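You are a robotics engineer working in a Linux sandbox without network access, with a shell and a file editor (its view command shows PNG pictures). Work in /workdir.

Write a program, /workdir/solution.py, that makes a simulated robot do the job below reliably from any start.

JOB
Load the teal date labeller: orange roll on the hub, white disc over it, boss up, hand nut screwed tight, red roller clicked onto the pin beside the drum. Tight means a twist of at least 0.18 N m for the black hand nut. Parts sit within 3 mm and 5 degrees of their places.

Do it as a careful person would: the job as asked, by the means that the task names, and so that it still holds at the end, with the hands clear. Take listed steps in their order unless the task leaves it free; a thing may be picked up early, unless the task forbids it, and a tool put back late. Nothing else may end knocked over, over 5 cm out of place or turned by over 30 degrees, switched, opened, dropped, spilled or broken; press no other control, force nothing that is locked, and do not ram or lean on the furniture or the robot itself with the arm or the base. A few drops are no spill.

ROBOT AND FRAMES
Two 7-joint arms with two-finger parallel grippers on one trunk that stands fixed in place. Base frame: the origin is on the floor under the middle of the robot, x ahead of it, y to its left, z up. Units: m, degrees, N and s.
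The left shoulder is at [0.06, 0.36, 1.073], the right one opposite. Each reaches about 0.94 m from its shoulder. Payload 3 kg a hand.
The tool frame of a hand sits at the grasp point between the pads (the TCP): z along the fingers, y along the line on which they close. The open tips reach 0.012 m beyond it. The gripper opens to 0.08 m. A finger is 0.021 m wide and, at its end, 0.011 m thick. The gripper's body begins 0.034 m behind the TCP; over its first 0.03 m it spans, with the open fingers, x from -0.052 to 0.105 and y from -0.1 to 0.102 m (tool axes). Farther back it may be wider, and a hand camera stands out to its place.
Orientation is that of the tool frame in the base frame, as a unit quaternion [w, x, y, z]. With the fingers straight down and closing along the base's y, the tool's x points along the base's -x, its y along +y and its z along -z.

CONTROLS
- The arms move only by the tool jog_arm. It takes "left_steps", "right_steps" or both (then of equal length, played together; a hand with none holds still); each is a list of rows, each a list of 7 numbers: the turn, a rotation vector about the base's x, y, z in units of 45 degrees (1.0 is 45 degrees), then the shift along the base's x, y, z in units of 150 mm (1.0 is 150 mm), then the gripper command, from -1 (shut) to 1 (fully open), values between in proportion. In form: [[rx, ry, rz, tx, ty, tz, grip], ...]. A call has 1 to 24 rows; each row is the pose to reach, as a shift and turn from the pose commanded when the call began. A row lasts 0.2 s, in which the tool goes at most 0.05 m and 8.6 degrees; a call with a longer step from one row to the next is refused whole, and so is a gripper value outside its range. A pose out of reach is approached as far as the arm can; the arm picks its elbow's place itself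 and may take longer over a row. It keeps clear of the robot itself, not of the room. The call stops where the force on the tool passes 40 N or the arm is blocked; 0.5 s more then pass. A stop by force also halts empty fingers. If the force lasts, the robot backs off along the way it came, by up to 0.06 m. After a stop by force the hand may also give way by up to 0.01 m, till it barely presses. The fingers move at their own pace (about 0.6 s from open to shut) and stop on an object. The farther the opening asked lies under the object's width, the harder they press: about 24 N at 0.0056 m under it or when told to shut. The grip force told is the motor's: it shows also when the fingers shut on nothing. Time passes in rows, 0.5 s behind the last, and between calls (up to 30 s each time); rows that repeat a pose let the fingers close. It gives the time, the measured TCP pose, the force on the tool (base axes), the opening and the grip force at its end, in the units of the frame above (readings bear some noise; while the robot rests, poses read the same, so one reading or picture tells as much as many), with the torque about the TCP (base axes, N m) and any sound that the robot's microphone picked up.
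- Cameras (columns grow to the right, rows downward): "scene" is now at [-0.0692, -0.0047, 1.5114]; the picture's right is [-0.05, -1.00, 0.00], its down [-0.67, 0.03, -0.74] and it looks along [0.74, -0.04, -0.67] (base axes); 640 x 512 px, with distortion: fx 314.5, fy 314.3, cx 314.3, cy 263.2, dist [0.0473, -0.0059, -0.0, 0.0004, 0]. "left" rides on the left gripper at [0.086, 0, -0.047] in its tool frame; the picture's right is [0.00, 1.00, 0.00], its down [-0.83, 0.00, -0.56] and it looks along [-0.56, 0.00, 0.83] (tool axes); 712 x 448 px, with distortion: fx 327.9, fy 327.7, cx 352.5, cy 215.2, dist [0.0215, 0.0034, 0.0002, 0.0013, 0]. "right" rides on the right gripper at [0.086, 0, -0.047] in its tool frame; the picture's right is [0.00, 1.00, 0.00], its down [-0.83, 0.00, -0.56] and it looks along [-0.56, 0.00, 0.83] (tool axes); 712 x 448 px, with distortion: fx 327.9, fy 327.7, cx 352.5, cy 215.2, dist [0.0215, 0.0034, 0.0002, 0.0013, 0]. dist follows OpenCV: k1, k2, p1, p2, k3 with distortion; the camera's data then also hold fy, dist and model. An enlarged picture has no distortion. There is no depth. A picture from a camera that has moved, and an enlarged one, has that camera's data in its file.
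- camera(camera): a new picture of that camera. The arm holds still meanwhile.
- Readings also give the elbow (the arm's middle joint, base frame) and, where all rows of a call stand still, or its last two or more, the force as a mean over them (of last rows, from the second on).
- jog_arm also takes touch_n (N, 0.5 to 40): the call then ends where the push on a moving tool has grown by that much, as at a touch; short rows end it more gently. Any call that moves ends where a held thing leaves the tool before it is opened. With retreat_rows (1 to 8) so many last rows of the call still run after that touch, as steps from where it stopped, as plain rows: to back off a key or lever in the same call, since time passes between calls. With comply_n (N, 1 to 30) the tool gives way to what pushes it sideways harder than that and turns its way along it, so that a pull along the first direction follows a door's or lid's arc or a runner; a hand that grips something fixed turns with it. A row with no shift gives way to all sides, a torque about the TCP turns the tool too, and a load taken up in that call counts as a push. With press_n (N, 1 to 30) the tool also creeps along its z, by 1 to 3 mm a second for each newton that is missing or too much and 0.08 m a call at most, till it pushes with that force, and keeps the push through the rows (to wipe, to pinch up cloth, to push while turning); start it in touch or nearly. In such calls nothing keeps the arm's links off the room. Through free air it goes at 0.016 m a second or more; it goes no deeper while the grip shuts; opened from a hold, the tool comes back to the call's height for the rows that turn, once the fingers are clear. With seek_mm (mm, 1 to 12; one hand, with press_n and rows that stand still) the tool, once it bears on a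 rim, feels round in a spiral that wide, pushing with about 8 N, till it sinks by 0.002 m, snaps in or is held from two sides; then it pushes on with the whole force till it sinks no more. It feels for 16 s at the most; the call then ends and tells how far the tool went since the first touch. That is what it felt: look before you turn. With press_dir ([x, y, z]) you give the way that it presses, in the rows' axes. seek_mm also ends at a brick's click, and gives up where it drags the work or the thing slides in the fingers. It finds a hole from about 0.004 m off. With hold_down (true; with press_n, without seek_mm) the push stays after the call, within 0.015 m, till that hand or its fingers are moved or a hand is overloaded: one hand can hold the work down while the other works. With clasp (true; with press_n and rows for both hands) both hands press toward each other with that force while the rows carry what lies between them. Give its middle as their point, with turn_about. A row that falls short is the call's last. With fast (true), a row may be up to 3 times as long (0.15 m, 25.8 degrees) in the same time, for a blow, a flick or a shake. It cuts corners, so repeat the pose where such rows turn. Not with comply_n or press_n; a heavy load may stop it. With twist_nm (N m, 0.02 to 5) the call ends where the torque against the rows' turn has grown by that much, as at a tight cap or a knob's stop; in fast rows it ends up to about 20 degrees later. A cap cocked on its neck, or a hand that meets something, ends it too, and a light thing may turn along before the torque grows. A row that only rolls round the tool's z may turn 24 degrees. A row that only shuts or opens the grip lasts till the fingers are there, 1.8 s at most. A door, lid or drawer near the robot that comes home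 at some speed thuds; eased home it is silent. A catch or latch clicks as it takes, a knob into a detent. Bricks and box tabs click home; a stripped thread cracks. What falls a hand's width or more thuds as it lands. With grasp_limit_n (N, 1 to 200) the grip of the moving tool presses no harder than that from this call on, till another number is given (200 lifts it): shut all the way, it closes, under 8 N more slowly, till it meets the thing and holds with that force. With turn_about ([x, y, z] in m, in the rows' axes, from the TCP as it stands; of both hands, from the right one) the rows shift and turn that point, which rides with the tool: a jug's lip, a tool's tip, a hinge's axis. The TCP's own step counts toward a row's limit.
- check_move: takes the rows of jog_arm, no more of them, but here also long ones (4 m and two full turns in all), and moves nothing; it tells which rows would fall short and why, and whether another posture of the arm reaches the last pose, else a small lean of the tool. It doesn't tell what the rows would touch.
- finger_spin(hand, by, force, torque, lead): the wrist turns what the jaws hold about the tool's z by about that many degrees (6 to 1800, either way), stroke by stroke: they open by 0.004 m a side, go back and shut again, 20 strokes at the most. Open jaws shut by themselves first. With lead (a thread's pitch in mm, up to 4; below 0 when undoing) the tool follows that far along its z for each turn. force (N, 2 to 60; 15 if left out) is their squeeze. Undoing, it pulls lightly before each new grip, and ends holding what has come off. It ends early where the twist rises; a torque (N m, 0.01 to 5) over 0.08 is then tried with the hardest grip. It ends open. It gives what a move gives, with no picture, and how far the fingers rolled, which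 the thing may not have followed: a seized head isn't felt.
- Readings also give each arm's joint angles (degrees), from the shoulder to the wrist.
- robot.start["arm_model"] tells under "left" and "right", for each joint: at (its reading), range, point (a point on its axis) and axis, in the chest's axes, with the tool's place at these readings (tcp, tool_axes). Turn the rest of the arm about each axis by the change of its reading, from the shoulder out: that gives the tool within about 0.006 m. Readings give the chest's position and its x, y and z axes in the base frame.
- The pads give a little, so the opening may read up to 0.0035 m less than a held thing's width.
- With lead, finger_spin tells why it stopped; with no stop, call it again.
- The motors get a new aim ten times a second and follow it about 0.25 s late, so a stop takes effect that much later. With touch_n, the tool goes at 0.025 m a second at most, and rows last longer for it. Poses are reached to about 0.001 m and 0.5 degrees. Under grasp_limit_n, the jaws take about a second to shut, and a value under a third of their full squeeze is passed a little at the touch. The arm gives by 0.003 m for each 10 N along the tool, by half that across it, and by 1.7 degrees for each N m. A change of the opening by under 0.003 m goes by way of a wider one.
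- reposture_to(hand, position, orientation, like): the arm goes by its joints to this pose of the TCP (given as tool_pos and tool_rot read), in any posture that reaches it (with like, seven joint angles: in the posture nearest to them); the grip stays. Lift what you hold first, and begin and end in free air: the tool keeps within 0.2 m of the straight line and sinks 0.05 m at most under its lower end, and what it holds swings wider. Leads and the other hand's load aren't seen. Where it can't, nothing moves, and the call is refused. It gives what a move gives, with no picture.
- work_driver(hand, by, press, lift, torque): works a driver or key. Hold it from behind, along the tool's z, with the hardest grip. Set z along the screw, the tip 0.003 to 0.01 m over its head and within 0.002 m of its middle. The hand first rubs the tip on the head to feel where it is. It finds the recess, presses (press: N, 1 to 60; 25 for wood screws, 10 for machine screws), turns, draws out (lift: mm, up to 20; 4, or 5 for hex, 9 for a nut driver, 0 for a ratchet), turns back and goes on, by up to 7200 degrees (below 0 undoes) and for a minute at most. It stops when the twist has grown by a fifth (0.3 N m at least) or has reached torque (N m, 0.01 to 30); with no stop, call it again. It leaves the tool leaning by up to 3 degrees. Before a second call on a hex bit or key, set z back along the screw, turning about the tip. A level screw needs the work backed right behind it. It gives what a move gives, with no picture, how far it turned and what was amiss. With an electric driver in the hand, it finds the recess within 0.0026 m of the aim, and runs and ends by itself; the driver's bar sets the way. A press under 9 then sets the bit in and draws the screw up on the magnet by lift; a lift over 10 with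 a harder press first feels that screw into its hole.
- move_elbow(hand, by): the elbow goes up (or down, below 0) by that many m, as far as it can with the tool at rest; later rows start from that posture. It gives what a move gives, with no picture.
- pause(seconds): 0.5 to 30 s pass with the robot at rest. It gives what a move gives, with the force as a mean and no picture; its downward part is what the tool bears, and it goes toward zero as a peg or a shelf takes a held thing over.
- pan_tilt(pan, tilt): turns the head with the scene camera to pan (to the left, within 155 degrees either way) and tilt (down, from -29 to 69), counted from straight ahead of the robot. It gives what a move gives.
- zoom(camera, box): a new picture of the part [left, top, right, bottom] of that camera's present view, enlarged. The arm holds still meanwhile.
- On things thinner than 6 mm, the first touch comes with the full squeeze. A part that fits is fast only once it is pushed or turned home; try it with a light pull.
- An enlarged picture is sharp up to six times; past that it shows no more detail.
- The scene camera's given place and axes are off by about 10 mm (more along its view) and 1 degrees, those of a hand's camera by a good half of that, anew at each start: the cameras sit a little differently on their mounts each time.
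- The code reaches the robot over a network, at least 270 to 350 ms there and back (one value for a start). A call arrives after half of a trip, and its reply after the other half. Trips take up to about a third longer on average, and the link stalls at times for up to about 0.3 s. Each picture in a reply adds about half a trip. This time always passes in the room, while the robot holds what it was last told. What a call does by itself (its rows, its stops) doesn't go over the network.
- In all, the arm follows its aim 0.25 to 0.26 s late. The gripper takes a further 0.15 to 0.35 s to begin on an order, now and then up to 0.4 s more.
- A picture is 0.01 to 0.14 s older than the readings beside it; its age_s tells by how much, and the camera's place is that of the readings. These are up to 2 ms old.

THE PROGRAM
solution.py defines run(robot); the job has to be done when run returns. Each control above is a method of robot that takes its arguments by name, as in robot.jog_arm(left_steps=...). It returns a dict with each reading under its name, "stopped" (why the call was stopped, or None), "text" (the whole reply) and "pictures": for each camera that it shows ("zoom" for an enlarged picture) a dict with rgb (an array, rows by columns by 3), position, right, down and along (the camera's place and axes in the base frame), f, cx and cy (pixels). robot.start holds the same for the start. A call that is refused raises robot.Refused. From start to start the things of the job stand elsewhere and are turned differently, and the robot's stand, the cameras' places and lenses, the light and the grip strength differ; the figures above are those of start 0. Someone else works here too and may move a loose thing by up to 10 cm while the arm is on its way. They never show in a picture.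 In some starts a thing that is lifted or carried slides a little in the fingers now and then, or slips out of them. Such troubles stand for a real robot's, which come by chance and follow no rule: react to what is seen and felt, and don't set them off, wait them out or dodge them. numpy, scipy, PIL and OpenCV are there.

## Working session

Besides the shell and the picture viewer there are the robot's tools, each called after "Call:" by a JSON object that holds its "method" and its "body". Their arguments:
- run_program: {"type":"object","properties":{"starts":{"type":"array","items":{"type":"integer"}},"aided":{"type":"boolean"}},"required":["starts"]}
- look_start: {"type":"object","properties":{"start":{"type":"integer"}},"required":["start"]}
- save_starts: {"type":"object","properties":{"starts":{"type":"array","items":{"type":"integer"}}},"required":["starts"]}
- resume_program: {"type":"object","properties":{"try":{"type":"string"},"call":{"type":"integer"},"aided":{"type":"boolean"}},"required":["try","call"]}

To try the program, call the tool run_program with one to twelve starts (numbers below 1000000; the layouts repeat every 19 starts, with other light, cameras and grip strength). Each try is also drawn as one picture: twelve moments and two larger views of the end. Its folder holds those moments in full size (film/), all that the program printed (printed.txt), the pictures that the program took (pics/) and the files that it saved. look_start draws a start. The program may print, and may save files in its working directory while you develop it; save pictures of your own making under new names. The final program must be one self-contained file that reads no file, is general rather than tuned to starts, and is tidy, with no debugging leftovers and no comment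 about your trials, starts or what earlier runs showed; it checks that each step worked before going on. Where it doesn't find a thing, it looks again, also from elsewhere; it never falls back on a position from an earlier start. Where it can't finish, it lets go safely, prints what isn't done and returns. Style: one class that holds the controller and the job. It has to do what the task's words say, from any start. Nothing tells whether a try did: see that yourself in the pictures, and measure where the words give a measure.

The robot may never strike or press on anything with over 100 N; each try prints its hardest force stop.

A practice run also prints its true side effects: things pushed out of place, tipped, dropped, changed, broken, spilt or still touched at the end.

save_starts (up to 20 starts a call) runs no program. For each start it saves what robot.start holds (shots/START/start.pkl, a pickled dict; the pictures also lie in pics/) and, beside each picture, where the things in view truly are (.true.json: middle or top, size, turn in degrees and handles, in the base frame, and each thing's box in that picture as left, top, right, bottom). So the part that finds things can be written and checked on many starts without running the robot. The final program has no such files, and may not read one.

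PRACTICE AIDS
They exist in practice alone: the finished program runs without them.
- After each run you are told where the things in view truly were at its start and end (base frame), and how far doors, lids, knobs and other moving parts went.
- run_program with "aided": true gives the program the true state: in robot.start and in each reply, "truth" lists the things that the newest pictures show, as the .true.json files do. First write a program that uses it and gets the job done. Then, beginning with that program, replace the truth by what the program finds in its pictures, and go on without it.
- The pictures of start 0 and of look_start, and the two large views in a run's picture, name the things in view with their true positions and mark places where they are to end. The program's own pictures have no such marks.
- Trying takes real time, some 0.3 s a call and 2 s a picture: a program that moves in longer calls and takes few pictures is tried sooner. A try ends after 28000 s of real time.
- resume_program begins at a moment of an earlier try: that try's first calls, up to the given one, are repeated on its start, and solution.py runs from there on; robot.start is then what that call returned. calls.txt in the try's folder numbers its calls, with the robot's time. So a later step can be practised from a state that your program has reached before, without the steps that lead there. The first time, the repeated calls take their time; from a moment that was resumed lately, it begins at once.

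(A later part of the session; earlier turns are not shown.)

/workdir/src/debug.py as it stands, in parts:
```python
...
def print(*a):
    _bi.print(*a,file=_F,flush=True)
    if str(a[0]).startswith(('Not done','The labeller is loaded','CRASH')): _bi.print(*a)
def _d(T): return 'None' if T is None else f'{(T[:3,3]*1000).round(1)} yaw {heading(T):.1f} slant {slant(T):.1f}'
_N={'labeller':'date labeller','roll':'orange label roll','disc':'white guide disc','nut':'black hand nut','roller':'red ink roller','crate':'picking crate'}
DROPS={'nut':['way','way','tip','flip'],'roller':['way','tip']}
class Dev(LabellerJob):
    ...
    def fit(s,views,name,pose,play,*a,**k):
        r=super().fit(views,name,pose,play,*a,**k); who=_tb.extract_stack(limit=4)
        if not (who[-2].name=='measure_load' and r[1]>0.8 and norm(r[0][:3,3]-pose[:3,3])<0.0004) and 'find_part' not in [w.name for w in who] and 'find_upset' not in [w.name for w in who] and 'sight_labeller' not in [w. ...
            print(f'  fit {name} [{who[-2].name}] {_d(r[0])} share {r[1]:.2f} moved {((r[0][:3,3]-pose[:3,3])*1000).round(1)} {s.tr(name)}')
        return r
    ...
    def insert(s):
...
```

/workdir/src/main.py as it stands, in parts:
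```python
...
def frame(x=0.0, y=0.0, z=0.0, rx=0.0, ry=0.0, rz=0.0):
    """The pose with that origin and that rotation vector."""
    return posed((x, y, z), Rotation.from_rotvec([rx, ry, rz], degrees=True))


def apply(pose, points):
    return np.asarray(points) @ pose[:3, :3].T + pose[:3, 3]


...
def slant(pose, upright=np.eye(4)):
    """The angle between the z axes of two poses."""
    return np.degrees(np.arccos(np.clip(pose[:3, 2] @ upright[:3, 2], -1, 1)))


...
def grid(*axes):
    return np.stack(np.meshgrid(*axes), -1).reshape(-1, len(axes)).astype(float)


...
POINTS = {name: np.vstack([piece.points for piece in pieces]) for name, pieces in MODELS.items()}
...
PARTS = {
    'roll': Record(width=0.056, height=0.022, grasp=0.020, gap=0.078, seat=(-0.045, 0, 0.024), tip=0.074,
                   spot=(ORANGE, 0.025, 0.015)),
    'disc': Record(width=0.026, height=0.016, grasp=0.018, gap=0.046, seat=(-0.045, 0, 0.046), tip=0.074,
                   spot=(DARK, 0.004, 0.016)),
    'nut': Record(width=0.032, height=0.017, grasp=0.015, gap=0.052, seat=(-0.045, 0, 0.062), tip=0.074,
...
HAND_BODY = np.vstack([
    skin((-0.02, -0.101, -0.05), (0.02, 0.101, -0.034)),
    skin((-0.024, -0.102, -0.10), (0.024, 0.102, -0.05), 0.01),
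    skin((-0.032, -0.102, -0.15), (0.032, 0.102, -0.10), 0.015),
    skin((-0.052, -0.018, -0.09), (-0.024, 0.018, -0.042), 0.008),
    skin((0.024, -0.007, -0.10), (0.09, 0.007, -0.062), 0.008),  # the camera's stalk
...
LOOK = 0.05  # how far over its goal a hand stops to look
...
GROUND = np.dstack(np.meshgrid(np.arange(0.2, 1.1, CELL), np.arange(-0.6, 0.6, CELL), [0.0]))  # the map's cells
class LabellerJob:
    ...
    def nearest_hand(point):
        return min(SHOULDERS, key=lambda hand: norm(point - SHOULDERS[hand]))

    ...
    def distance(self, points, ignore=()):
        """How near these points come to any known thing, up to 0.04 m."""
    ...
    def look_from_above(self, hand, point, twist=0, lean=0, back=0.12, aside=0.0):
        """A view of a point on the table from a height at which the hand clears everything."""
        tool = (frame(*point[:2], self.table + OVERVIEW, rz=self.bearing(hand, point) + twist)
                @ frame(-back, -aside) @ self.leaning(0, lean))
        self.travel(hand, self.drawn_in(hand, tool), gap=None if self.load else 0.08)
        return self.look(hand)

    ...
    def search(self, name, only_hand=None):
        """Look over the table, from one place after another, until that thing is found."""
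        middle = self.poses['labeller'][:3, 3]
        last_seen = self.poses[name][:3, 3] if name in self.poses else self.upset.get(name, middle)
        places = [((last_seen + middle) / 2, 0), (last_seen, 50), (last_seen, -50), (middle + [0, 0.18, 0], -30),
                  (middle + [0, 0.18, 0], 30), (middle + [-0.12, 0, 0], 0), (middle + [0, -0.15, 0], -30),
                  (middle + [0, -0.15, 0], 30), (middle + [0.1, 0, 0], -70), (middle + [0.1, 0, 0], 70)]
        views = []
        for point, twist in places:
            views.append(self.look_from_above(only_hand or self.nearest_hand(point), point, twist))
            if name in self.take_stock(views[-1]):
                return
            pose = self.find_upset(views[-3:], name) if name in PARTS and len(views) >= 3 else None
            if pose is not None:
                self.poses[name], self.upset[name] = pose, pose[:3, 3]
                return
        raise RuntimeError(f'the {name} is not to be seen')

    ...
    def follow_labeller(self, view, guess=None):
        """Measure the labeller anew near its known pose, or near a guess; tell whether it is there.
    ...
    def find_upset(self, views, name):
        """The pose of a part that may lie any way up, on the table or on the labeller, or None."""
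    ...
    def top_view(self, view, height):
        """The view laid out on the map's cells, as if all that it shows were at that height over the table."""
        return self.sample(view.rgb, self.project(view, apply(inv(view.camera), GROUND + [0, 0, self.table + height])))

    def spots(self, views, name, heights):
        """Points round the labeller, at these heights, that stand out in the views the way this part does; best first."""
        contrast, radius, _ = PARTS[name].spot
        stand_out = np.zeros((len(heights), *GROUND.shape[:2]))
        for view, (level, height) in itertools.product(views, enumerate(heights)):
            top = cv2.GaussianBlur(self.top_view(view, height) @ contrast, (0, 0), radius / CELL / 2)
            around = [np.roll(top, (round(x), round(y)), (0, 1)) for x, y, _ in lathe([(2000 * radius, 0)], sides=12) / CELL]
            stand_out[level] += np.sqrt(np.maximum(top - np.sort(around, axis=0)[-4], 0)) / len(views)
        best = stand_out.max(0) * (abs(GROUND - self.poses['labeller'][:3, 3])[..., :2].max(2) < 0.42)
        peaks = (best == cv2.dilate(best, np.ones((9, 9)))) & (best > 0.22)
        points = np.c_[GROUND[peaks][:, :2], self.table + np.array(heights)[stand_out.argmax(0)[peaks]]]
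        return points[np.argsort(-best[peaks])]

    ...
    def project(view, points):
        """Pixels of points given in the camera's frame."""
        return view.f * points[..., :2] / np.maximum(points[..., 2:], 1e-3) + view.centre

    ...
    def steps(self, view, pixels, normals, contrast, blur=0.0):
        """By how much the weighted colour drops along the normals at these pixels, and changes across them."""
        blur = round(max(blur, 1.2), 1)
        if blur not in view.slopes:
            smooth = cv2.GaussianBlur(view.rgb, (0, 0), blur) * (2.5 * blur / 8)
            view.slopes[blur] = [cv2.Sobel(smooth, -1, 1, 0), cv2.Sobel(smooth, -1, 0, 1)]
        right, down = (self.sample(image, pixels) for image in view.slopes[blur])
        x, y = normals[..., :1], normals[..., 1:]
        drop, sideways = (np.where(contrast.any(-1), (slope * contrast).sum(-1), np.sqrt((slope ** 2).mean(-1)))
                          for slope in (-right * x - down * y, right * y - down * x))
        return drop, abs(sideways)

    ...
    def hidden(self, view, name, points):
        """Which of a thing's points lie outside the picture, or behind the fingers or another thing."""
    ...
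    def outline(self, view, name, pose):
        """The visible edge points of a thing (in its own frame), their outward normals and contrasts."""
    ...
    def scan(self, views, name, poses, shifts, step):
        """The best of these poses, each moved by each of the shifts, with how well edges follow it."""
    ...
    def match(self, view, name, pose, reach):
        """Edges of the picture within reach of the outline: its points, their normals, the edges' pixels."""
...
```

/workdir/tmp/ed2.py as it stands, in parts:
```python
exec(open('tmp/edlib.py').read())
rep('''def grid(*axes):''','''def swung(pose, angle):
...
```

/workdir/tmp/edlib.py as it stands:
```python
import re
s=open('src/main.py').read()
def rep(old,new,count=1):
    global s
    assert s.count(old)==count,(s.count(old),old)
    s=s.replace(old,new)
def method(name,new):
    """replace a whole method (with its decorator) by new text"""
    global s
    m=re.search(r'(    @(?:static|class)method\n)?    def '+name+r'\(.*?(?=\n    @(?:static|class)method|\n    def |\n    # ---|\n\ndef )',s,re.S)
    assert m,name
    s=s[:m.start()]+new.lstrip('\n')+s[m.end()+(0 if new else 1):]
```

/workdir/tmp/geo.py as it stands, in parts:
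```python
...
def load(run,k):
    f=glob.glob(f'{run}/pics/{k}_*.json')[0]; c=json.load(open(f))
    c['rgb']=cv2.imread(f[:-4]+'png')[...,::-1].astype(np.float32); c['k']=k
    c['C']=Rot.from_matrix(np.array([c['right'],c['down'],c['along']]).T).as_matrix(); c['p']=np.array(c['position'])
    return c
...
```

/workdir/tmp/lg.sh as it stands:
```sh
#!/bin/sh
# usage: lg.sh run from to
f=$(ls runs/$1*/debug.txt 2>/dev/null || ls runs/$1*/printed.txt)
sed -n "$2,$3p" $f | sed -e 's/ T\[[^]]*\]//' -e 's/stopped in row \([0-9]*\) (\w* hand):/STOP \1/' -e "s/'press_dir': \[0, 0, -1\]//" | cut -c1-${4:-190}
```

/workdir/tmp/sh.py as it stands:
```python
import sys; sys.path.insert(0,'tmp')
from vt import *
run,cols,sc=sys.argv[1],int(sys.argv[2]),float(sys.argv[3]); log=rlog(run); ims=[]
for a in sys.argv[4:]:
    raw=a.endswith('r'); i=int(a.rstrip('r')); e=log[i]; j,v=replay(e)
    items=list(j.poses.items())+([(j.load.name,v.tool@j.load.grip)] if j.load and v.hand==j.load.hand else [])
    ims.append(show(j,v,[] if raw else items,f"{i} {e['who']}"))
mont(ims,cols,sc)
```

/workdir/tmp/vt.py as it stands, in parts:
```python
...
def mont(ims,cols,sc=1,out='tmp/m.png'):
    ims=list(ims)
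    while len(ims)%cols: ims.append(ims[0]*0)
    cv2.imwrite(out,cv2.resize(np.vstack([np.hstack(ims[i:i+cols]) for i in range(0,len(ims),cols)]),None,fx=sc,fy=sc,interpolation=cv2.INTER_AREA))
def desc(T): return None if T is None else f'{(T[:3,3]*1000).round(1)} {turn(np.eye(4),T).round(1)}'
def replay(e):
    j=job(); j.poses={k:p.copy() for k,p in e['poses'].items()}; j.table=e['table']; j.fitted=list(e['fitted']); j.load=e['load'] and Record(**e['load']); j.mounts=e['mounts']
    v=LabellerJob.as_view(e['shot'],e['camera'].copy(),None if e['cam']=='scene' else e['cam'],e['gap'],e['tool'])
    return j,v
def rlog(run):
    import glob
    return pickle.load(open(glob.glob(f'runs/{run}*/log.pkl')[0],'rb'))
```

```bash
cd /workdir && cat > tmp/e1.py <<'EOF'
exec(open('tmp/edlib.py').read())
rep("""        blur = round(max(blur, 1.2), 1)
""","""        blur = 1.2 * 1.5 ** round(np.log(max(blur / 1.2, 1)) / np.log(1.5))  # few levels, for each is kept
""")
rep("""            views.append(self.look_from_above(only_hand or self.nearest_hand(point), point, twist))
""","""            views = views[-2:] + [self.look_from_above(only_hand or self.nearest_hand(point), point, twist)]
""")
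rep("""self.find_upset(views[-3:], name) if name in PARTS and len(views) >= 3 else None""","""self.find_upset(views, name) if name in PARTS and len(views) == 3 else None""")
rep("""        stand_out = np.zeros((len(heights), *GROUND.shape[:2]))
""","""        stand_out = np.zeros((len(heights), *GROUND.shape[:2]), np.float32)
""")
rep("""self.top_view(view, height) @ contrast, (0, 0)""","""self.top_view(view, height) @ np.float32(contrast), (0, 0)""")
open('src/main.py','w').write(s)
EOF
python3 tmp/e1.py; sed -i 's/views.append(v);/views=views[-2:]+[v];/' tmp/mem.py; python3 tmp/mem.py; grep -n "DROP nut" runs/024_start[0289]/debug.txt; tmp/lg.sh 024_start0 $(grep -n "DROP nut" runs/024_start0/debug.txt | cut -d: -f1) 900 170 | grep -v "^   c\|fit labeller\|find roller\|find nut None" | head -90
```

```text
import 91
log 172 90
[31, 32, 33, 34, 35, 36]
31 235 [1.2, 1.7999999999999998] 0.7
32 247 [1.2] 0.7
33 258 [1.2] 0.6
 upset 288 [1.2, 1.7999999999999998, 2.6999999999999997] 8.4
34 288 [1.2] 0.7
 upset 296 [1.2, 1.7999999999999998] 6.2
35 296 [1.2, 1.7999999999999998] 0.5
 upset 303 [1.2, 1.7999999999999998] 6.1
36 303 [1.2] 0.5
 upset 303 [1.2, 1.7999999999999998] 5.8
runs/024_start0/debug.txt:175:DROP nut way [604.8 -74.7 954.4] yaw 30.5 slant 179.7
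runs/024_start2/debug.txt:163:DROP nut way [628.7  36.2 951.8] yaw -26.3 slant 179.7
runs/024_start8/debug.txt:201:DROP nut way [661.8 -63.8 953.5] yaw 31.9 slant 179.6
runs/024_start9/debug.txt:167:DROP nut way [688.   28.3 953.7] yaw -26.1 slant 179.6
DROP nut way [604.8 -74.7 954.4] yaw 30.5 slant 179.7
Trying to put the nut on the stud: dropped on purpose.
  LOOK 31 c115 right look_from_above
  LOOK 32 c117 right look_from_above
  LOOK 33 c119 right look_from_above
  UPSET nut [ 638.4 -123.5  866.6] yaw -9.9 slant 177.9 mid [ 638.1 -123.5  858.1] truth [0.637, -0.126, 0.858] yaw 32.0 tilt 180 [0.85, 0.867] 9.2s
  PLAN nut right lean 28 yaw 107 VIA TABLE cost 60.5 6.1s
  LOOK 34 c123 right pick
  fit nut [place_part] [ 637.7 -123.7  866.8] yaw -11.2 slant 177.9 share 0.74 moved [-0.7  0.8  0.2] truth [0.637, -0.126, 0.858] yaw 32.0 tilt 180 [0.85, 0.867]
  LOOK 35 c126 right pick
  fit nut [place_part] [ 636.6 -122.9  866.9] yaw -47.0 slant 177.9 share 0.71 moved [-0.   0.8  0.1] truth [0.637, -0.126, 0.858] yaw 32.0 tilt 180 [0.85, 0.867]
  SPOT [ 568.  -196.9  870.3] yaw -31.4 slant 132.0 lean -48 needed -153 1.2s
  LOOK 36 c141 right look_from_above
  LOOK 37 c143 right look_from_above
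  LOOK 38 c145 right look_from_above
  UPSET nut None mid False truth [0.561, -0.193, 0.866] yaw -121.0 tilt 90 [0.846, 0.886] 7.3s
  LOOK 39 c150 left look_from_above
  UPSET nut None mid False truth [0.561, -0.193, 0.866] yaw -121.0 tilt 90 [0.846, 0.886] 10.2s
  LOOK 40 c152 left look_from_above
  UPSET nut None mid False truth [0.561, -0.193, 0.866] yaw -121.0 tilt 90 [0.846, 0.886] 5.8s
  LOOK 41 c155 right look_from_above
  UPSET nut None mid False truth [0.561, -0.193, 0.866] yaw -121.0 tilt 90 [0.846, 0.886] 7.5s
  LOOK 42 c157 right look_from_above
  UPSET nut None mid False truth [0.561, -0.193, 0.866] yaw -121.0 tilt 90 [0.846, 0.886] 9.7s
  LOOK 43 c159 right look_from_above
  UPSET nut [ 550.9 -188.2  864.6] yaw -15.9 slant 89.6 mid [ 559.1 -190.5  864.6] truth [0.561, -0.193, 0.866] yaw -121.0 tilt 90 [0.846, 0.886] 6.4s
  PLAN nut right lean 28 yaw 159 VIA TABLE cost 16.0 0.2s
  LOOK 44 c163 right pick
  fit nut [place_part] [ 553.9 -189.7  863.7] yaw -24.2 slant 89.6 share 0.52 moved [-1.   1.5 -0.9] truth [0.561, -0.193, 0.866] yaw -121.0 tilt 90 [0.846, 0.886]
Trying to put the nut on the stud: the nut is no longer where it was.
  LOOK 45 c168 right look_from_above
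  LOOK 46 c170 right look_from_above
  LOOK 47 c172 right look_from_above
  UPSET nut None mid False truth [0.561, -0.193, 0.866] yaw -121.0 tilt 90 [0.846, 0.886] 6.4s
  LOOK 48 c175 left look_from_above
  UPSET nut None mid False truth [0.561, -0.193, 0.866] yaw -121.0 tilt 90 [0.846, 0.886] 6.0s
  LOOK 49 c177 left look_from_above
  UPSET nut None mid False truth [0.561, -0.193, 0.866] yaw -121.0 tilt 90 [0.846, 0.886] 5.4s
  LOOK 50 c180 right look_from_above
  UPSET nut None mid False truth [0.561, -0.193, 0.866] yaw -121.0 tilt 90 [0.846, 0.886] 5.6s
  LOOK 51 c182 right look_from_above
  UPSET nut None mid False truth [0.561, -0.193, 0.866] yaw -121.0 tilt 90 [0.846, 0.886] 6.4s
  LOOK 52 c184 right look_from_above
  UPSET nut [ 551.  -187.7  864.3] yaw -18.4 slant 89.2 mid [ 559.1 -190.4  864.4] truth [0.561, -0.193, 0.866] yaw -121.0 tilt 90 [0.846, 0.886] 6.3s
  PLAN nut right lean -48 yaw -16 VIA TABLE cost 16.8 0.2s
  LOOK 53 c188 right pick
  fit nut [place_part] [ 552.1 -188.7  864.3] yaw -16.5 slant 89.2 share 0.32 moved [ 0.  0. -0.] truth [0.561, -0.193, 0.866] yaw -121.0 tilt 90 [0.846, 0.886]
Trying to put the nut on the stud: the nut is no longer where it was.
  LOOK 54 c193 right look_from_above
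  LOOK 55 c195 right look_from_above
  LOOK 56 c197 right look_from_above
  find nut [ 563.8 -191.8  850.4] yaw -1.0 slant 0.0 truth [0.561, -0.193, 0.866] yaw -121.0 tilt 90 [0.846, 0.886]
  UPSET nut None mid False truth [0.561, -0.193, 0.866] yaw -121.0 tilt 90 [0.846, 0.886] 5.9s
  LOOK 57 c200 left look_from_above
  find nut [ 563.8 -191.8  850.4] yaw -1.0 slant 0.0 truth [0.561, -0.193, 0.866] yaw -121.0 tilt 90 [0.846, 0.886]
  UPSET nut None mid False truth [0.561, -0.193, 0.866] yaw -121.0 tilt 90 [0.846, 0.886] 5.1s
  LOOK 58 c202 left look_from_above
  find nut [ 563.8 -191.8  850.4] yaw -1.0 slant 0.0 truth [0.561, -0.193, 0.866] yaw -121.0 tilt 90 [0.846, 0.886]
  UPSET nut None mid False truth [0.561, -0.193, 0.866] yaw -121.0 tilt 90 [0.846, 0.886] 5.3s
  LOOK 59 c205 right look_from_above
  UPSET nut None mid False truth [0.561, -0.193, 0.866] yaw -121.0 tilt 90 [0.846, 0.886] 5.3s
  LOOK 60 c207 right look_from_above
  UPSET nut None mid False truth [0.561, -0.193, 0.866] yaw -121.0 tilt 90 [0.846, 0.886] 6.1s
  LOOK 61 c209 right look_from_above
  UPSET nut [ 550.8 -188.3  864.6] yaw -15.6 slant 89.3 mid [ 558.9 -190.5  864.7] truth [0.561, -0.193, 0.866] yaw -121.0 tilt 90 [0.846, 0.886] 6.3s
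  PLAN nut right lean 28 yaw 159 VIA TABLE cost 17.8 0.2s
  LOOK 62 c213 right pick
  fit nut [place_part] [ 553.6 -191.3  863.8] yaw -13.7 slant 89.3 share 0.50 moved [-1.1 -0.  -0.8] truth [0.561, -0.193, 0.866] yaw -121.0 tilt 90 [0.846, 0.886]
Trying to put the nut on the stud: the nut is no longer where it was.
  LOOK 63 c218 right look_from_above
  LOOK 64 c220 right look_from_above
  LOOK 65 c222 right look_from_above
  find nut [ 563.6 -192.3  850.4] yaw -1.2 slant 0.0 truth [0.561, -0.193, 0.866] yaw -121.0 tilt 90 [0.846, 0.886]
  UPSET nut [ 568.7 -196.   866.7] yaw 149.9 slant 90.0 mid [ 561.4 -191.7  866.7] truth [0.561, -0.193, 0.866] yaw -121.0 tilt 90 [0.846, 0.886] 6.3s
  PLAN nut left lean 28 yaw -28 VIA TABLE cost 15.4 0.3s
  LOOK 66 c227 left pick
  fit nut [place_part] [ 569.7 -194.8  866.7] yaw 151.1 slant 90.0 share 0.82 moved [-0.1  0.1 -0.1] truth [0.561, -0.193, 0.866] yaw -121.0 tilt 90 [0.846, 0.886]
  LOOK 67 c230 left pick
  fit nut [place_part] [ 569.7 -194.4  866.6] yaw 151.6 slant 90.0 share 0.73 moved [-0.9  0.4 -0. ] truth [0.561, -0.193, 0.866] yaw -121.0 tilt 90 [0.846, 0.886]
  SPOT [ 558.7 -193.4  870.3] yaw 47.2 slant 132.0 lean -48 needed -62 0.2s
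  LOOK 68 c243 right look_from_above
  LOOK 69 c245 right look_from_above
  LOOK 70 c247 right look_from_above
  find nut [ 565.5 -185.9  850.3] yaw -4.3 slant 0.0 truth [0.565, -0.187, 0.858] yaw -53.0 tilt 0 [0.85, 0.867]
  find nut [ 564.7 -185.9  850.4] yaw 36.8 slant 0.0 truth [0.565, -0.187, 0.858] yaw -53.0 tilt 0 [0.85, 0.867]
  find nut [ 565.8 -185.5  850.3] yaw 36.2 slant 0.0 truth [0.565, -0.187, 0.858] yaw -53.0 tilt 0 [0.85, 0.867]
  UPSET nut [ 564.9 -186.   850.3] yaw 36.6 slant 2.6 mid [ 565.3 -185.8  858.8] truth [0.565, -0.187, 0.858] yaw -53.0 tilt 0 [0.85, 0.867] 7.3s
  PLAN nut left lean 0 yaw -47 direct cost 0.0 0.0s
  LOOK 71 c252 left pick
  fit nut [place_part] [ 566.3 -185.7  850.3] yaw 36.5 slant 2.6 share 0.96 moved [ 0.4  0.2 -0. ] truth [0.565, -0.187, 0.858] yaw -53.0 tilt 0 [0.85, 0.867]
```

```bash
cd /workdir && cat > tmp/u1.py <<'EOF'
import sys,glob,pickle,re; sys.path.insert(0,'tmp')
from vt import *
N={'roll':'orange label roll','disc':'white guide disc','nut':'black hand nut','roller':'red ink roller'}
# gather three-view windows in which find_upset ran
import os
cases=pickle.load(open('tmp/upsets.pkl','rb')) if os.path.exists('tmp/upsets.pkl') else {}
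for run in sys.argv[1:]:
  for d in sorted(glob.glob(f'runs/{run}*/log.pkl')):
    log=pickle.load(open(d,'rb')); last=None; seen={}
    for line in open(d.replace('log.pkl','debug.txt')):
        m=re.match(r'  LOOK (\d+)',line)
        if m: last=int(m[1])
        m=re.match(r'  UPSET (\w+)',line)
        if m:
            n=m[1]; t=log[last]['truth'].get(N[n]); key=(n,tuple(t['centre']))
            seen[key]=seen.get(key,0)+1
            if seen[key]<=2: cases[f"{d.split('/')[1]}:{last}"]=(n,[{k:v for k,v in e.items() if k!='bare'} for e in log[last-2:last+1]],t)
pickle.dump(cases,open('tmp/upsets.pkl','wb'))
for k,(n,es,t) in cases.items(): print(k,n,t['centre'],t['tilt'],end=' | ')
EOF
python3 tmp/u1.py 021 024; cat > tmp/u2.py <<'EOF'
import sys,glob,pickle,re; sys.path.insert(0,'tmp')
from vt import *
cases=pickle.load(open('tmp/upsets.pkl','rb')); ims=[]
for k in sys.argv[1:]:
    n,es,t=cases[k]; j,_=replay(es[-1]); j.poses.pop(n,None); views=[replay(e)[1] for e in es]
    for v in views: j.follow_labeller(v)
    sp=j.spots(views,n,np.arange(0.01,0.085,0.008))[:4]; print(k,'spots',(sp*1000).round().tolist(),t['centre'])
    P=j.find_upset(views,n); print(desc(P))
    for v in views:
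        u=j.project(v,apply(inv(v.camera),t['centre'])); im=(np.clip(v.rgb[...,::-1]*0.65,0,1)**0.7*255).astype(np.uint8)
        M=np.array([[4,0,120-4*u[0]],[0,4,120-4*u[1]]]); c=cv2.warpAffine(im,M,(240,240),flags=cv2.INTER_CUBIC)
        if P is not None:
            for q in j.project(v,apply(inv(v.camera)@P,j.outline(v,n,P)[0])): cv2.circle(c,tuple(np.round(M@[*q,1]).astype(int)),1,(0,255,255),-1)
        cv2.putText(c,k,(2,12),0,0.45,(0,255,0),1); ims.append(c)
mont(ims,6)
EOF
```

```text
021_start49:17 roll [0.659, 0.187, 0.861] 0 | 021_start5:25 disc [0.728, 0.073, 0.858] 0 | 021_start6:17 roll [0.567, 0.118, 0.861] 0 | 021_start6:21 roll [0.639, 0.09, 0.861] 0 | 024_start0:33 nut [0.637, -0.126, 0.858] 180 | 024_start0:38 nut [0.561, -0.193, 0.866] 90 | 024_start0:39 nut [0.561, -0.193, 0.866] 90 | 024_start0:70 nut [0.565, -0.187, 0.858] 0 | 024_start0:76 nut [0.633, -0.143, 0.858] 0 | 024_start0:81 nut [0.633, -0.143, 0.858] 0 | 024_start0:96 roller [0.559, 0.139, 0.86] 89 | 024_start0:101 roller [0.576, 0.144, 0.87] 0 | 024_start0:107 roller [0.655, 0.096, 0.87] 0 | 024_start0:113 roller [0.656, 0.096, 0.87] 0 | 024_start2:33 nut [0.618, 0.006, 0.882] 180 | 024_start2:34 nut [0.618, 0.006, 0.882] 180 | 024_start2:50 nut [0.642, -0.144, 0.858] 0 | 024_start2:65 roller [0.559, 0.122, 0.86] 89 | 024_start2:68 roller [0.559, 0.122, 0.86] 89 | 024_start4:38 nut [0.569, -0.023, 0.858] 0 | 024_start4:53 roller [0.597, 0.079, 0.86] 89 | 024_start4:58 roller [0.59, 0.077, 0.86] 89 | 024_start4:61 roller [0.59, 0.077, 0.86] 89 | 024_start7:27 disc [0.699, 0.22, 0.858] 0 | 024_start7:31 disc [0.684, 0.282, 0.858] 0 | 024_start7:44 nut [0.583, -0.112, 0.858] 0 | 024_start7:59 roller [0.598, 0.02, 0.884] 89 | 024_start7:62 roller [0.598, 0.02, 0.884] 89 | 024_start8:37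 nut [0.766, -0.081, 0.858] 180 | 024_start8:42 nut [0.766, -0.081, 0.858] 180 | 024_start8:47 nut [0.763, -0.131, 0.858] 0 | 024_start8:62 roller [0.57, 0.161, 0.86] 89 | 024_start8:67 roller [0.57, 0.161, 0.86] 89 | 024_start8:92 roller [0.606, 0.171, 0.86] 89 | 024_start8:97 roller [0.636, 0.15, 0.86] 89 | 024_start8:102 roller [0.652, 0.159, 0.86] 89 | 024_start8:107 roller [0.635, 0.165, 0.87] 0 | 024_start9:33 nut [0.654, -0.017, 0.882] 180 | 024_start9:38 nut [0.607, 0.171, 0.866] 90 | 024_start9:43 nut [0.607, 0.171, 0.866] 90 | 024_start9:48 nut [0.608, 0.191, 0.858] 0 | 024_start9:63 roller [0.669, -0.003, 0.894] 0 | 
```

```bash
cd /workdir && python3 tmp/u2.py 024_start0:38 024_start0:39 024_start2:33 024_start8:37 024_start9:33 024_start9:38 024_start7:59 024_start2:65
```

```text
024_start0:38 spots [[718.0, -148.0, 860.0], [560.0, -188.0, 860.0], [534.0, -94.0, 916.0], [680.0, -16.0, 884.0]] [0.561, -0.193, 0.866]
None
024_start0:39 spots [[720.0, -150.0, 860.0], [564.0, -196.0, 860.0], [686.0, -14.0, 876.0], [550.0, -94.0, 916.0]] [0.561, -0.193, 0.866]
None
024_start2:33 spots [[716.0, -114.0, 860.0], [588.0, 102.0, 900.0], [622.0, 4.0, 868.0], [616.0, -10.0, 884.0]] [0.618, 0.006, 0.882]
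None
024_start8:37 spots [[762.0, -78.0, 860.0], [788.0, -48.0, 860.0], [636.0, 38.0, 893.0], [640.0, 52.0, 885.0]] [0.766, -0.081, 0.858]
[767.6 -80.1 867.7] [  13.3 -177.     1.7]
024_start9:33 spots [[794.0, -34.0, 860.0], [652.0, -12.0, 876.0], [696.0, 90.0, 893.0], [602.0, 22.0, 876.0]] [0.654, -0.017, 0.882]
[653.6 -17.6 891.6] [-169.    59.2    4.2]
024_start9:38 spots [[606.0, 170.0, 860.0], [792.0, -30.0, 860.0], [602.0, 26.0, 885.0], [686.0, 94.0, 901.0]] [0.607, 0.171, 0.866]
[612.5 176.9 866.4] [102.8  38.9 -99.7]
024_start7:59 spots [[604.0, 8.0, 885.0], [640.0, 8.0, 877.0], [932.0, 218.0, 877.0], [912.0, 212.0, 885.0]] [0.598, 0.02, 0.884]
[588.8  36.4 883.6] [ 51.5  75.  -42.6]
024_start2:65 spots [[792.0, 438.0, 876.0], [564.0, 130.0, 860.0], [610.0, 90.0, 884.0], [612.0, -20.0, 884.0]] [0.559, 0.122, 0.86]
[548.  106.1 857.8] [-41.6  76.4  41.9]
```

View /workdir/tmp/m.png

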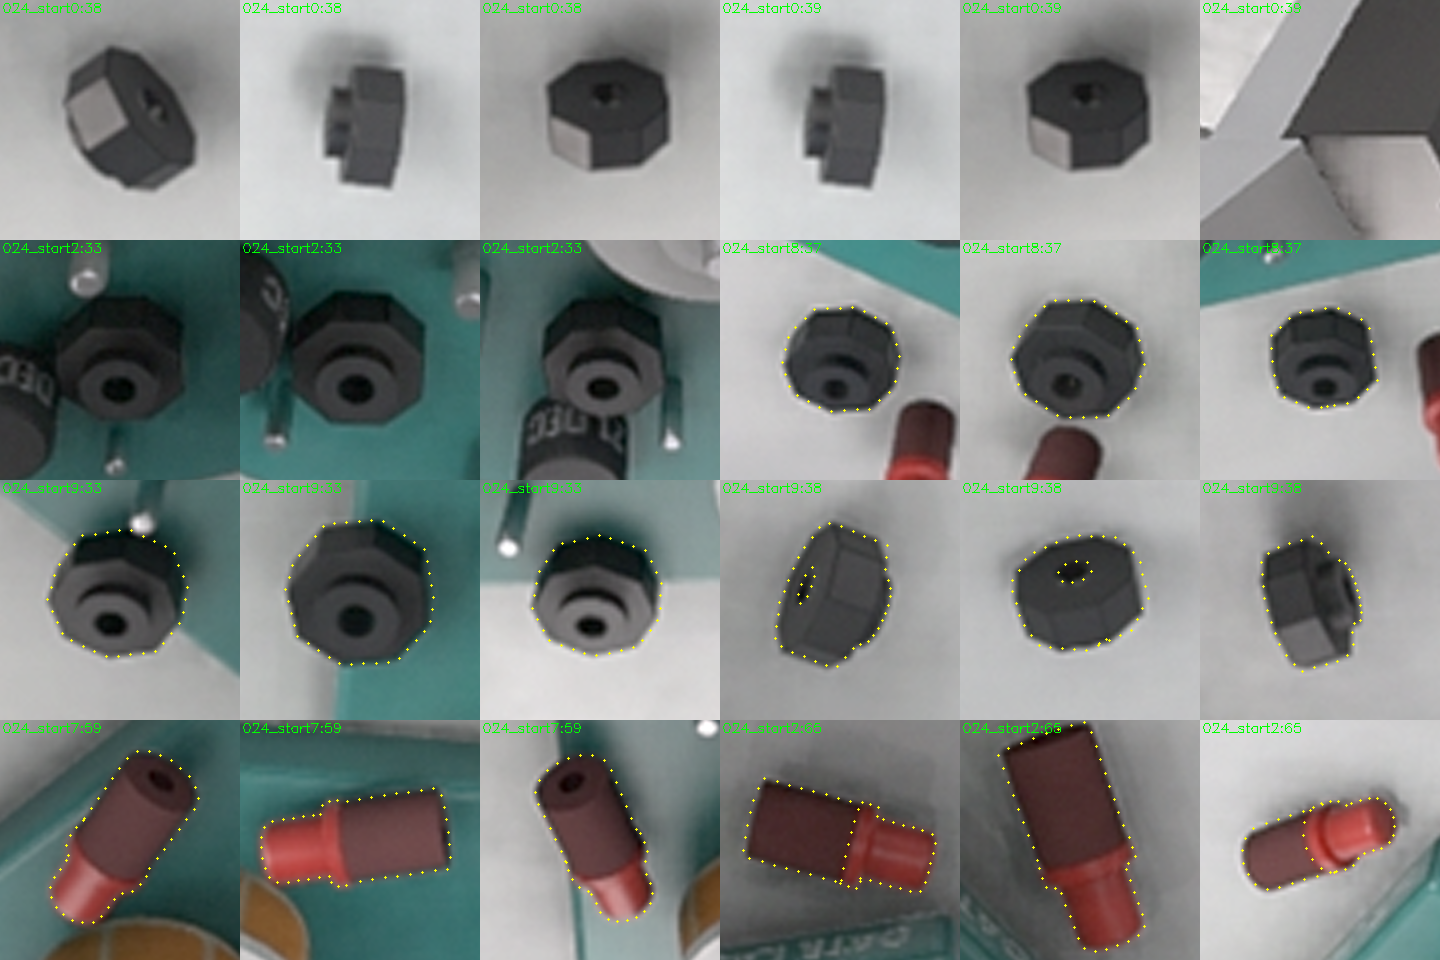

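```bash
cd /workdir && cat > tmp/u3.py <<'EOF'
import sys,glob,pickle,re; sys.path.insert(0,'tmp')
from vt import *
cases=pickle.load(open('tmp/upsets.pkl','rb'))
for k in sys.argv[1:]:
    n,es,t=cases[k]; j,_=replay(es[-1]); j.poses.pop(n,None); views=[replay(e)[1] for e in es]
    for v in views: j.follow_labeller(v)
    print(k,t['centre'],t['tilt'])
    tilts = [frame(rz=yaw) @ frame(ry=tilt) @ frame(z=-PARTS[n].spot[2]) for tilt in range(0, 181, 18) for yaw in np.arange(0, 360, 22 / max(np.sin(np.radians(tilt)), 0.01))]
    steps = np.arange(-0.009, 0.01, 0.003)
    rough=[j.scan(views,n,[frame(*p)@tl],grid(steps,steps,steps),0.003) for p in j.spots(views, n, np.arange(0.01, 0.085, 0.008))[:4] for tl in tilts]
    for sc,P in sorted(rough,key=lambda o:-o[0])[:14]:
        Q,sh=j.fit(views,n,P,(0.004, 0.004, 0.004, 15, 15, 15), (0.005, 0.003, 0.002, 0.001)); pts=apply(Q,POINTS[n])
        print('  %.2f'%sc,(apply(P,[0,0,0.0085])*1000).round(),'tilt %.0f'%slant(P),'->',(apply(Q,[0,0,0.0085])*1000).round(),'tilt %.0f share %.2f low %.1f hid %.2f'%(slant(Q),sh,(pts[:,2].min()-j.table)*1000,np.mean([j.hidden(v,n,pts).mean() for v in views])))
EOF
python3 tmp/u3.py 024_start0:38 024_start2:33
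```

```text
024_start0:38 [0.561, -0.193, 0.866] 90
  0.72 [ 559. -191.  864.] tilt 126 -> [ 560. -191.  864.] tilt 120 share 0.44 low -4.2 hid 0.00
  0.70 [ 559. -191.  864.] tilt 108 -> [ 558. -190.  864.] tilt 98 share 0.55 low -3.1 hid 0.00
  0.69 [ 559. -191.  864.] tilt 108 -> [ 559. -190.  864.] tilt 95 share 0.63 low -3.4 hid 0.00
  0.69 [ 559. -190.  866.] tilt 90 -> [ 560. -190.  863.] tilt 91 share 0.75 low -3.5 hid 0.00
  0.69 [ 560. -191.  865.] tilt 162 -> [ 560. -190.  866.] tilt 154 share 0.52 low 0.5 hid 0.00
  0.68 [ 560. -191.  865.] tilt 180 -> [ 561. -191.  868.] tilt 168 share 0.60 low 5.6 hid 0.00
  0.68 [ 559. -191.  864.] tilt 126 -> [ 559. -191.  865.] tilt 121 share 0.46 low -3.5 hid 0.00
  0.68 [ 562. -195.  858.] tilt 126 -> [ 563. -194.  860.] tilt 128 share 0.37 low -8.2 hid 0.00
  0.68 [ 562. -191.  862.] tilt 144 -> [ 563. -192.  862.] tilt 140 share 0.46 low -4.9 hid 0.00
  0.67 [ 560. -191.  865.] tilt 162 -> [ 560. -190.  866.] tilt 159 share 0.52 low 1.8 hid 0.00
  0.67 [ 563. -194.  865.] tilt 162 -> [ 565. -194.  862.] tilt 167 share 0.54 low 0.1 hid 0.00
  0.67 [ 553. -192.  870.] tilt 108 -> [ 554. -190.  869.] tilt 108 share 0.50 low 0.9 hid 0.00
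  0.66 [ 557. -191.  871.] tilt 162 -> [ 555. -191.  872.] tilt 163 share 0.54 low 9.3 hid 0.00
  0.66 [ 559. -190.  864.] tilt 126 -> [ 559. -189.  865.] tilt 111 share 0.45 low -3.3 hid 0.00
024_start2:33 [0.618, 0.006, 0.882] 180
  0.62 [ 721. -121.  857.] tilt 90 -> [ 722. -122.  859.] tilt 87 share 0.35 low -7.4 hid 0.65
  0.61 [ 726. -122.  858.] tilt 108 -> [ 726. -123.  859.] tilt 99 share 0.33 low -8.5 hid 0.67
  0.57 [ 723. -119.  860.] tilt 90 -> [ 724. -119.  861.] tilt 93 share 0.36 low -5.5 hid 0.64
  0.56 [ 718. -118.  861.] tilt 108 -> [ 719. -118.  863.] tilt 92 share 0.51 low -3.4 hid 0.74
  0.54 [ 718. -118.  863.] tilt 90 -> [ 718. -117.  865.] tilt 89 share 0.54 low -1.5 hid 0.70
  0.53 [ 721. -117.  858.] tilt 108 -> [ 721. -116.  861.] tilt 99 share 0.14 low -6.7 hid 0.71
  0.53 [ 721. -116.  854.] tilt 72 -> [ 723. -115.  856.] tilt 69 share 0.10 low -10.7 hid 0.60
  0.53 [ 718. -121.  857.] tilt 90 -> [ 720. -120.  861.] tilt 87 share 0.36 low -5.7 hid 0.71
  0.53 [ 723. -119.  857.] tilt 90 -> [ 725. -122.  859.] tilt 92 share 0.39 low -7.4 hid 0.67
  0.52 [ 718. -118.  864.] tilt 108 -> [ 718. -116.  865.] tilt 96 share 0.36 low -2.0 hid 0.57
  0.52 [ 725. -120.  853.] tilt 162 -> [ 728. -118.  854.] tilt 163 share 0.15 low -8.8 hid 0.67
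  0.52 [ 722. -119.  858.] tilt 108 -> [ 723. -119.  861.] tilt 94 share 0.22 low -5.9 hid 0.68
  0.52 [ 718. -117.  861.] tilt 108 -> [ 719. -115.  863.] tilt 101 share 0.22 low -4.7 hid 0.56
  0.51 [ 724. -117.  856.] tilt 144 -> [ 726. -116.  856.] tilt 140 share 0.11 low -11.1 hid 0.59
```

```bash
cd /workdir && python3 - <<'EOF'
import glob,re
n=0
for f in sorted(glob.glob('runs/0[12]*/debug.txt')):
    L=open(f).read().split('\n'); n+=1
    for i,l in enumerate(L):
        m=re.search(r'the (\w+) slipped out',l)
        if m:
            prev=[x for x in L[max(0,i-14):i] if x.startswith('   c')]
            k=[x for x in prev if float(re.search(r'gap ([-\d.e]+)',x)[1])<0.008]
            lift=[x for x in prev if "'touch_n': 10" in x]
            t=lambda x: re.search(r' t([\d.]+) \w n(\d+).*at (\[[^\]]*\])',x).groups()
            nxt=[x for x in L[i:] if (f'UPSET {m[1]}' in x or f'find {m[1]}' in x)][:1]
            print(f[5:-10],m[1],'lift end',lift and t(lift[-1]),'noticed',k and t(k[0]),'->',nxt and nxt[0].split('truth')[-1][:50])
print(n)
EOF
```

```text
018_start13 nut lift end [] noticed ('192.9', '12', '[696.8 -94.6 951.9]') ->  [0.656, -0.132, 0.858] yaw -17.0 tilt 180 [0.85, 
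018_start15 roll lift end [] noticed [] ->  [0.527, 0.069, 0.861] yaw 50.0 tilt 0 [0.85, 0.87
018_start23 nut lift end [] noticed [] ->  [0.55, -0.168, 0.858] yaw -176.0 tilt 0 [0.85, 0.
021_start49 roll lift end ('101.2', '3', '[658.1 189.3 950.1]') noticed [] ->  [0.81, -0.129, 0.87] yaw -148.0 tilt 0 [0.85, 0.8
021_start6 roll lift end ('96.5', '3', '[564.9 117.7 951.9]') noticed [] ->  [0.776, -0.109, 0.87] yaw -10.0 tilt 0 [0.85, 0.8
024_start7 disc lift end ('152.1', '3', '[743.4 227.5 899.5]') noticed [] ->  [0.699, 0.22, 0.858] yaw -147.0 tilt 0 [0.85, 0.8
024_start7 nut lift end ('280.1', '3', '[ 583.5 -112.3  894.4]') noticed [] ->  [0.583, -0.112, 0.858] yaw -108.0 tilt 0 [0.85, 0
38
```

```bash
cd /workdir && f() { tmp/lg.sh $1 $(grep -n "DROP $2" runs/$1/debug.txt | cut -d: -f1) 1900 175 | grep -v "fit labeller\|find \|look_from_above" | awk '/^   c/ && !/touch_n|gap 0.0[0-3][0-9]* [1-9]|reach/ {next} {print}' | sed -e 's/ yaw [-0-9.]* tilt/ tilt/' -e 's/ moved \[[^]]*\]//' | head -$3; }; f 024_start8 roller 34; echo; f 024_start4 roller 14
```

```text
DROP roller tip [660.5 156.4 929.8] yaw -0.8 slant 125.0
Trying to click the roller onto its pin: dropped on purpose.
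  UPSET roller [550.9 163.  860.3] yaw -5.0 slant 90.4 mid [570.9 161.3 860.2] truth [0.57, 0.161, 0.86] tilt 89 [0.846, 0.873] 7.1s
  PLAN roller left lean -48 yaw -7 VIA TABLE cost 17.4 0.2s
  LOOK 63 c320 left pick
  fit roller [place_part] [551.2 163.  860. ] yaw -5.0 slant 90.4 share 0.72 truth [0.57, 0.161, 0.86] tilt 89 [0.846, 0.873]
   c323 t617.6 l n1 {'touch_n': 4} at [593.9 159.2 873.9] yaw -7 err [-0.1 -0.1  6.3] 0.3 F[0.3, -0.3, 0.2] gap 0.0362 0.0 STOP 1 the force on the tool changed by as much 
  LOOK 64 c324 left pick
  fit roller [place_part] [551.3 162.8 859.6] yaw -5.0 slant 90.4 share 0.75 truth [0.57, 0.161, 0.86] tilt 89 [0.846, 0.873]
Trying to click the roller onto its pin: the fingers met something beside the roller.
  UPSET roller [551.5 163.  858.5] yaw -4.1 slant 86.8 mid [571.4 161.5 859.6] truth [0.57, 0.161, 0.86] tilt 89 [0.846, 0.873] 13.0s
  PLAN roller left lean -48 yaw -7 VIA TABLE cost 17.5 0.2s
  LOOK 68 c337 left pick
  fit roller [place_part] [551.5 162.8 858.2] yaw -4.1 slant 86.8 share 0.93 truth [0.57, 0.161, 0.86] tilt 89 [0.846, 0.873]
   c340 t653.2 l n1 {'touch_n': 4} at [594.5 159.2 873.4] yaw -7 err [ 0.2 -0.2  5.9] 0.6 F[-0.8, 0.0, -0.9] gap 0.0361 0.0 STOP 1 the force on the tool changed by as much 
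  LOOK 69 c341 left pick
  fit roller [place_part] [551.5 162.6 858.1] yaw -4.1 slant 86.8 share 0.93 truth [0.57, 0.161, 0.86] tilt 89 [0.846, 0.873]
Trying to click the roller onto its pin: the fingers met something beside the roller.
  UPSET roller [551.7 163.  858.7] yaw -4.5 slant 87.8 mid [571.6 161.3 859.5] truth [0.57, 0.161, 0.86] tilt 89 [0.846, 0.873] 6.9s
  PLAN roller left lean -48 yaw -7 VIA TABLE cost 20.1 0.4s
  LOOK 73 c354 left pick
  fit roller [place_part] [551.5 163.1 858.4] yaw -4.5 slant 87.8 share 0.84 truth [0.57, 0.161, 0.86] tilt 89 [0.846, 0.873]
   c356 t687.8 l n1 {'touch_n': 4} at [595.5 158.8 874.7] yaw -7 err [ 1.3 -0.7  7.2] 0.3 F[-0.6, -0.4, 0.6] gap 0.0367 0.0 STOP 1 the force on the tool changed by as much 
  LOOK 74 c357 left pick
  fit roller [place_part] [551.6 162.9 858.3] yaw -4.5 slant 87.8 share 0.92 truth [0.57, 0.161, 0.86] tilt 89 [0.846, 0.873]
Trying to click the roller onto its pin: the fingers met something beside the roller.
  UPSET roller [551.6 162.9 858.6] yaw -4.4 slant 87.2 mid [571.5 161.3 859.6] truth [0.57, 0.161, 0.86] tilt 89 [0.846, 0.873] 7.6s
  PLAN roller left lean -48 yaw -7 VIA TABLE cost 21.7 0.2s
  LOOK 78 c370 left pick
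  fit roller [place_part] [551.8 162.8 858.3] yaw -4.4 slant 87.2 share 0.95 truth [0.57, 0.161, 0.86] tilt 89 [0.846, 0.873]
   c372 t722.7 l n1 {'touch_n': 4} at [594.4 159.4 874.2] yaw -7 err [-0.1  0.1  6.7] 0.2 F[0.0, 0.1, 0.3] gap 0.0364 0.2 STOP 1 the force on the tool changed by as much 
  LOOK 79 c373 left pick
  fit roller [place_part] [551.6 162.7 858.2] yaw -4.4 slant 87.2 share 0.95 truth [0.57, 0.161, 0.86] tilt 89 [0.846, 0.873]
Trying to click the roller onto its pin: the fingers met something beside the roller.

DROP roller tip [674.8 140.3 929.3] yaw 35.4 slant 124.8
Trying to click the roller onto its pin: dropped on purpose.
  UPSET roller [580.2  64.7 859.4] yaw 38.0 slant 88.3 mid [596.  77. 860.] truth [0.597, 0.079, 0.86] tilt 89 [0.846, 0.873] 6.5s
  PLAN roller left lean -48 yaw 40 VIA TABLE cost 18.9 0.2s
  LOOK 54 c302 left pick
  fit roller [place_part] [580.5  65.1 859.1] yaw 38.0 slant 88.3 share 0.92 truth [0.597, 0.079, 0.86] tilt 89 [0.846, 0.873]
   c306 t557.3 l n1 {'touch_n': 4} at [618.8  96.1 869.6] yaw 40 err [0.6 1.5 2.1] 0.4 F[-0.2, 0.0, 0.7] gap 0.0353 0.2 STOP 1 the force on the tool changed by as much 
  LOOK 55 c307 left pick
  fit roller [place_part] [580.2  65.2 858.9] yaw 38.0 slant 88.3 share 0.94 truth [0.597, 0.079, 0.86] tilt 89 [0.846, 0.873]
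   c313 t564.7 l n2  at [618.3  95.4 867.9] yaw 41 err [-0.5 -0.1 -0.4] 0.3 F[6.3, 9.8, 7.7] gap 0.0118 32.5  
   c314 t566.3 l n4 {'touch_n': 10} at [615.   95.2 872.4] yaw 40 err [ -2.9   0.5 -33.3] 1.4 F[0.7, -0.6, -0.7] gap 0.0118 32.8 STOP 2 the force on the tool changed by as muc
Trying to click the roller onto its pin: the roller does not come up.
  UPSET roller [572.3  64.8 860.3] yaw 33.7 slant 90.3 mid [588.9  75.9 860.2] truth [0.59, 0.077, 0.86] tilt 89 [0.846, 0.873] 7.2s
Trying to click the roller onto its pin: no hand can get at the roller.
```

```bash
cd /workdir && ls runs/024_start8/film; cat > tmp/r2.py <<'EOF'
import sys,glob,pickle; sys.path.insert(0,'tmp')
from vt import *
for run,i in (('024_start8',64),('024_start4',55)):
    e=rlog(run)[i]; j,v=replay(e); j.bare=np.unpackbits(e['bare'])[:j.bare.size].reshape(j.bare.shape)
    T=v.tool; b=apply(T,HAND_BODY); print(desc(T),'lowest body',b[:,2].min(),HAND_BODY[b[:,2].argmin()])
    for n in j.poses: print('  ',n,'%.4f'%j.distance(b,set(j.poses)-{n}))
EOF
python3 tmp/r2.py; grep -n "LOOK 6[34] " -B3 runs/024_start8/debug.txt | grep "   c" | cut -c1-170; python3 tmp/sh.py 024_start8 2 1 63 64
```

```text
00_0s.png
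01_41s.png
02_71s.png
03_118s.png
04_169s.png
05_245s.png
06_312s.png
07_436s.png
08_607s.png
09_797s.png
10_888s.png
11_1033s.png
[594.4 158.9 874.3] [  -8.3 -131.8   -3.4] lowest body 0.8637606787348793 [-0.052  0.018 -0.042]
   labeller 0.0107
   crate 0.0400
   roll 0.0121
   disc 0.0093
   nut 0.0105
   roller 0.0366
[616.5  95.9 869.4] [  45.8 -125.2   21. ] lowest body 0.8584284217974939 [-0.052  0.018 -0.042]
   labeller 0.0044
   crate 0.0400
   roll 0.0102
   disc 0.0066
   nut 0.0193
   roller 0.0368
403-   c317 t607.1 l n2  at [ 645.   268.2 1070.3] yaw -68 err [ 0.1 -1.2  0.1] 0.1 F[-0.3, -0.7, -0.9] T[0.02, -0.02, 0.0] gap 0.0362 0.2  
404-   c318 t611.0 l n15  at [ 593.5  159.4 1070.8] yaw -7 err [-0.2  0.1  0.5] 0.2 F[0.9, -0.8, -0.9] T[-0.02, -0.04, -0.03] gap 0.0362 0.0  
405-   c319 t612.9 l n4  at [595.3 160.3 915.6] yaw -7 err [ 1.6  1.  -2.2] 0.2 F[0.4, 0.9, 0.1] T[0.0, 0.03, 0.03] gap 0.0362 0.0  
408-   c321 t614.9 l n3  at [591.9 159.  885.9] yaw -7 err [-2.1 -0.3  0.3] 0.4 F[-0.5, -0.2, 1.2] T[-0.01, 0.01, -0.01] gap 0.0362 0.2  
409-   c322 t616.0 l n1  at [595.2 159.3 886.4] yaw -7 err [1.2 0.  0.8] 0.2 F[0.7, -0.4, 0.4] T[0.01, 0.02, 0.03] gap 0.0362 0.1  
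410-   c323 t617.6 l n1 {'touch_n': 4} at [593.9 159.2 873.9] yaw -7 err [-0.1 -0.1  6.3] 0.3 F[0.3, -0.3, 0.2] T[-0.02, 0.01, 0.02] gap 0.0362 0.0 stopped in row 1 (left
```

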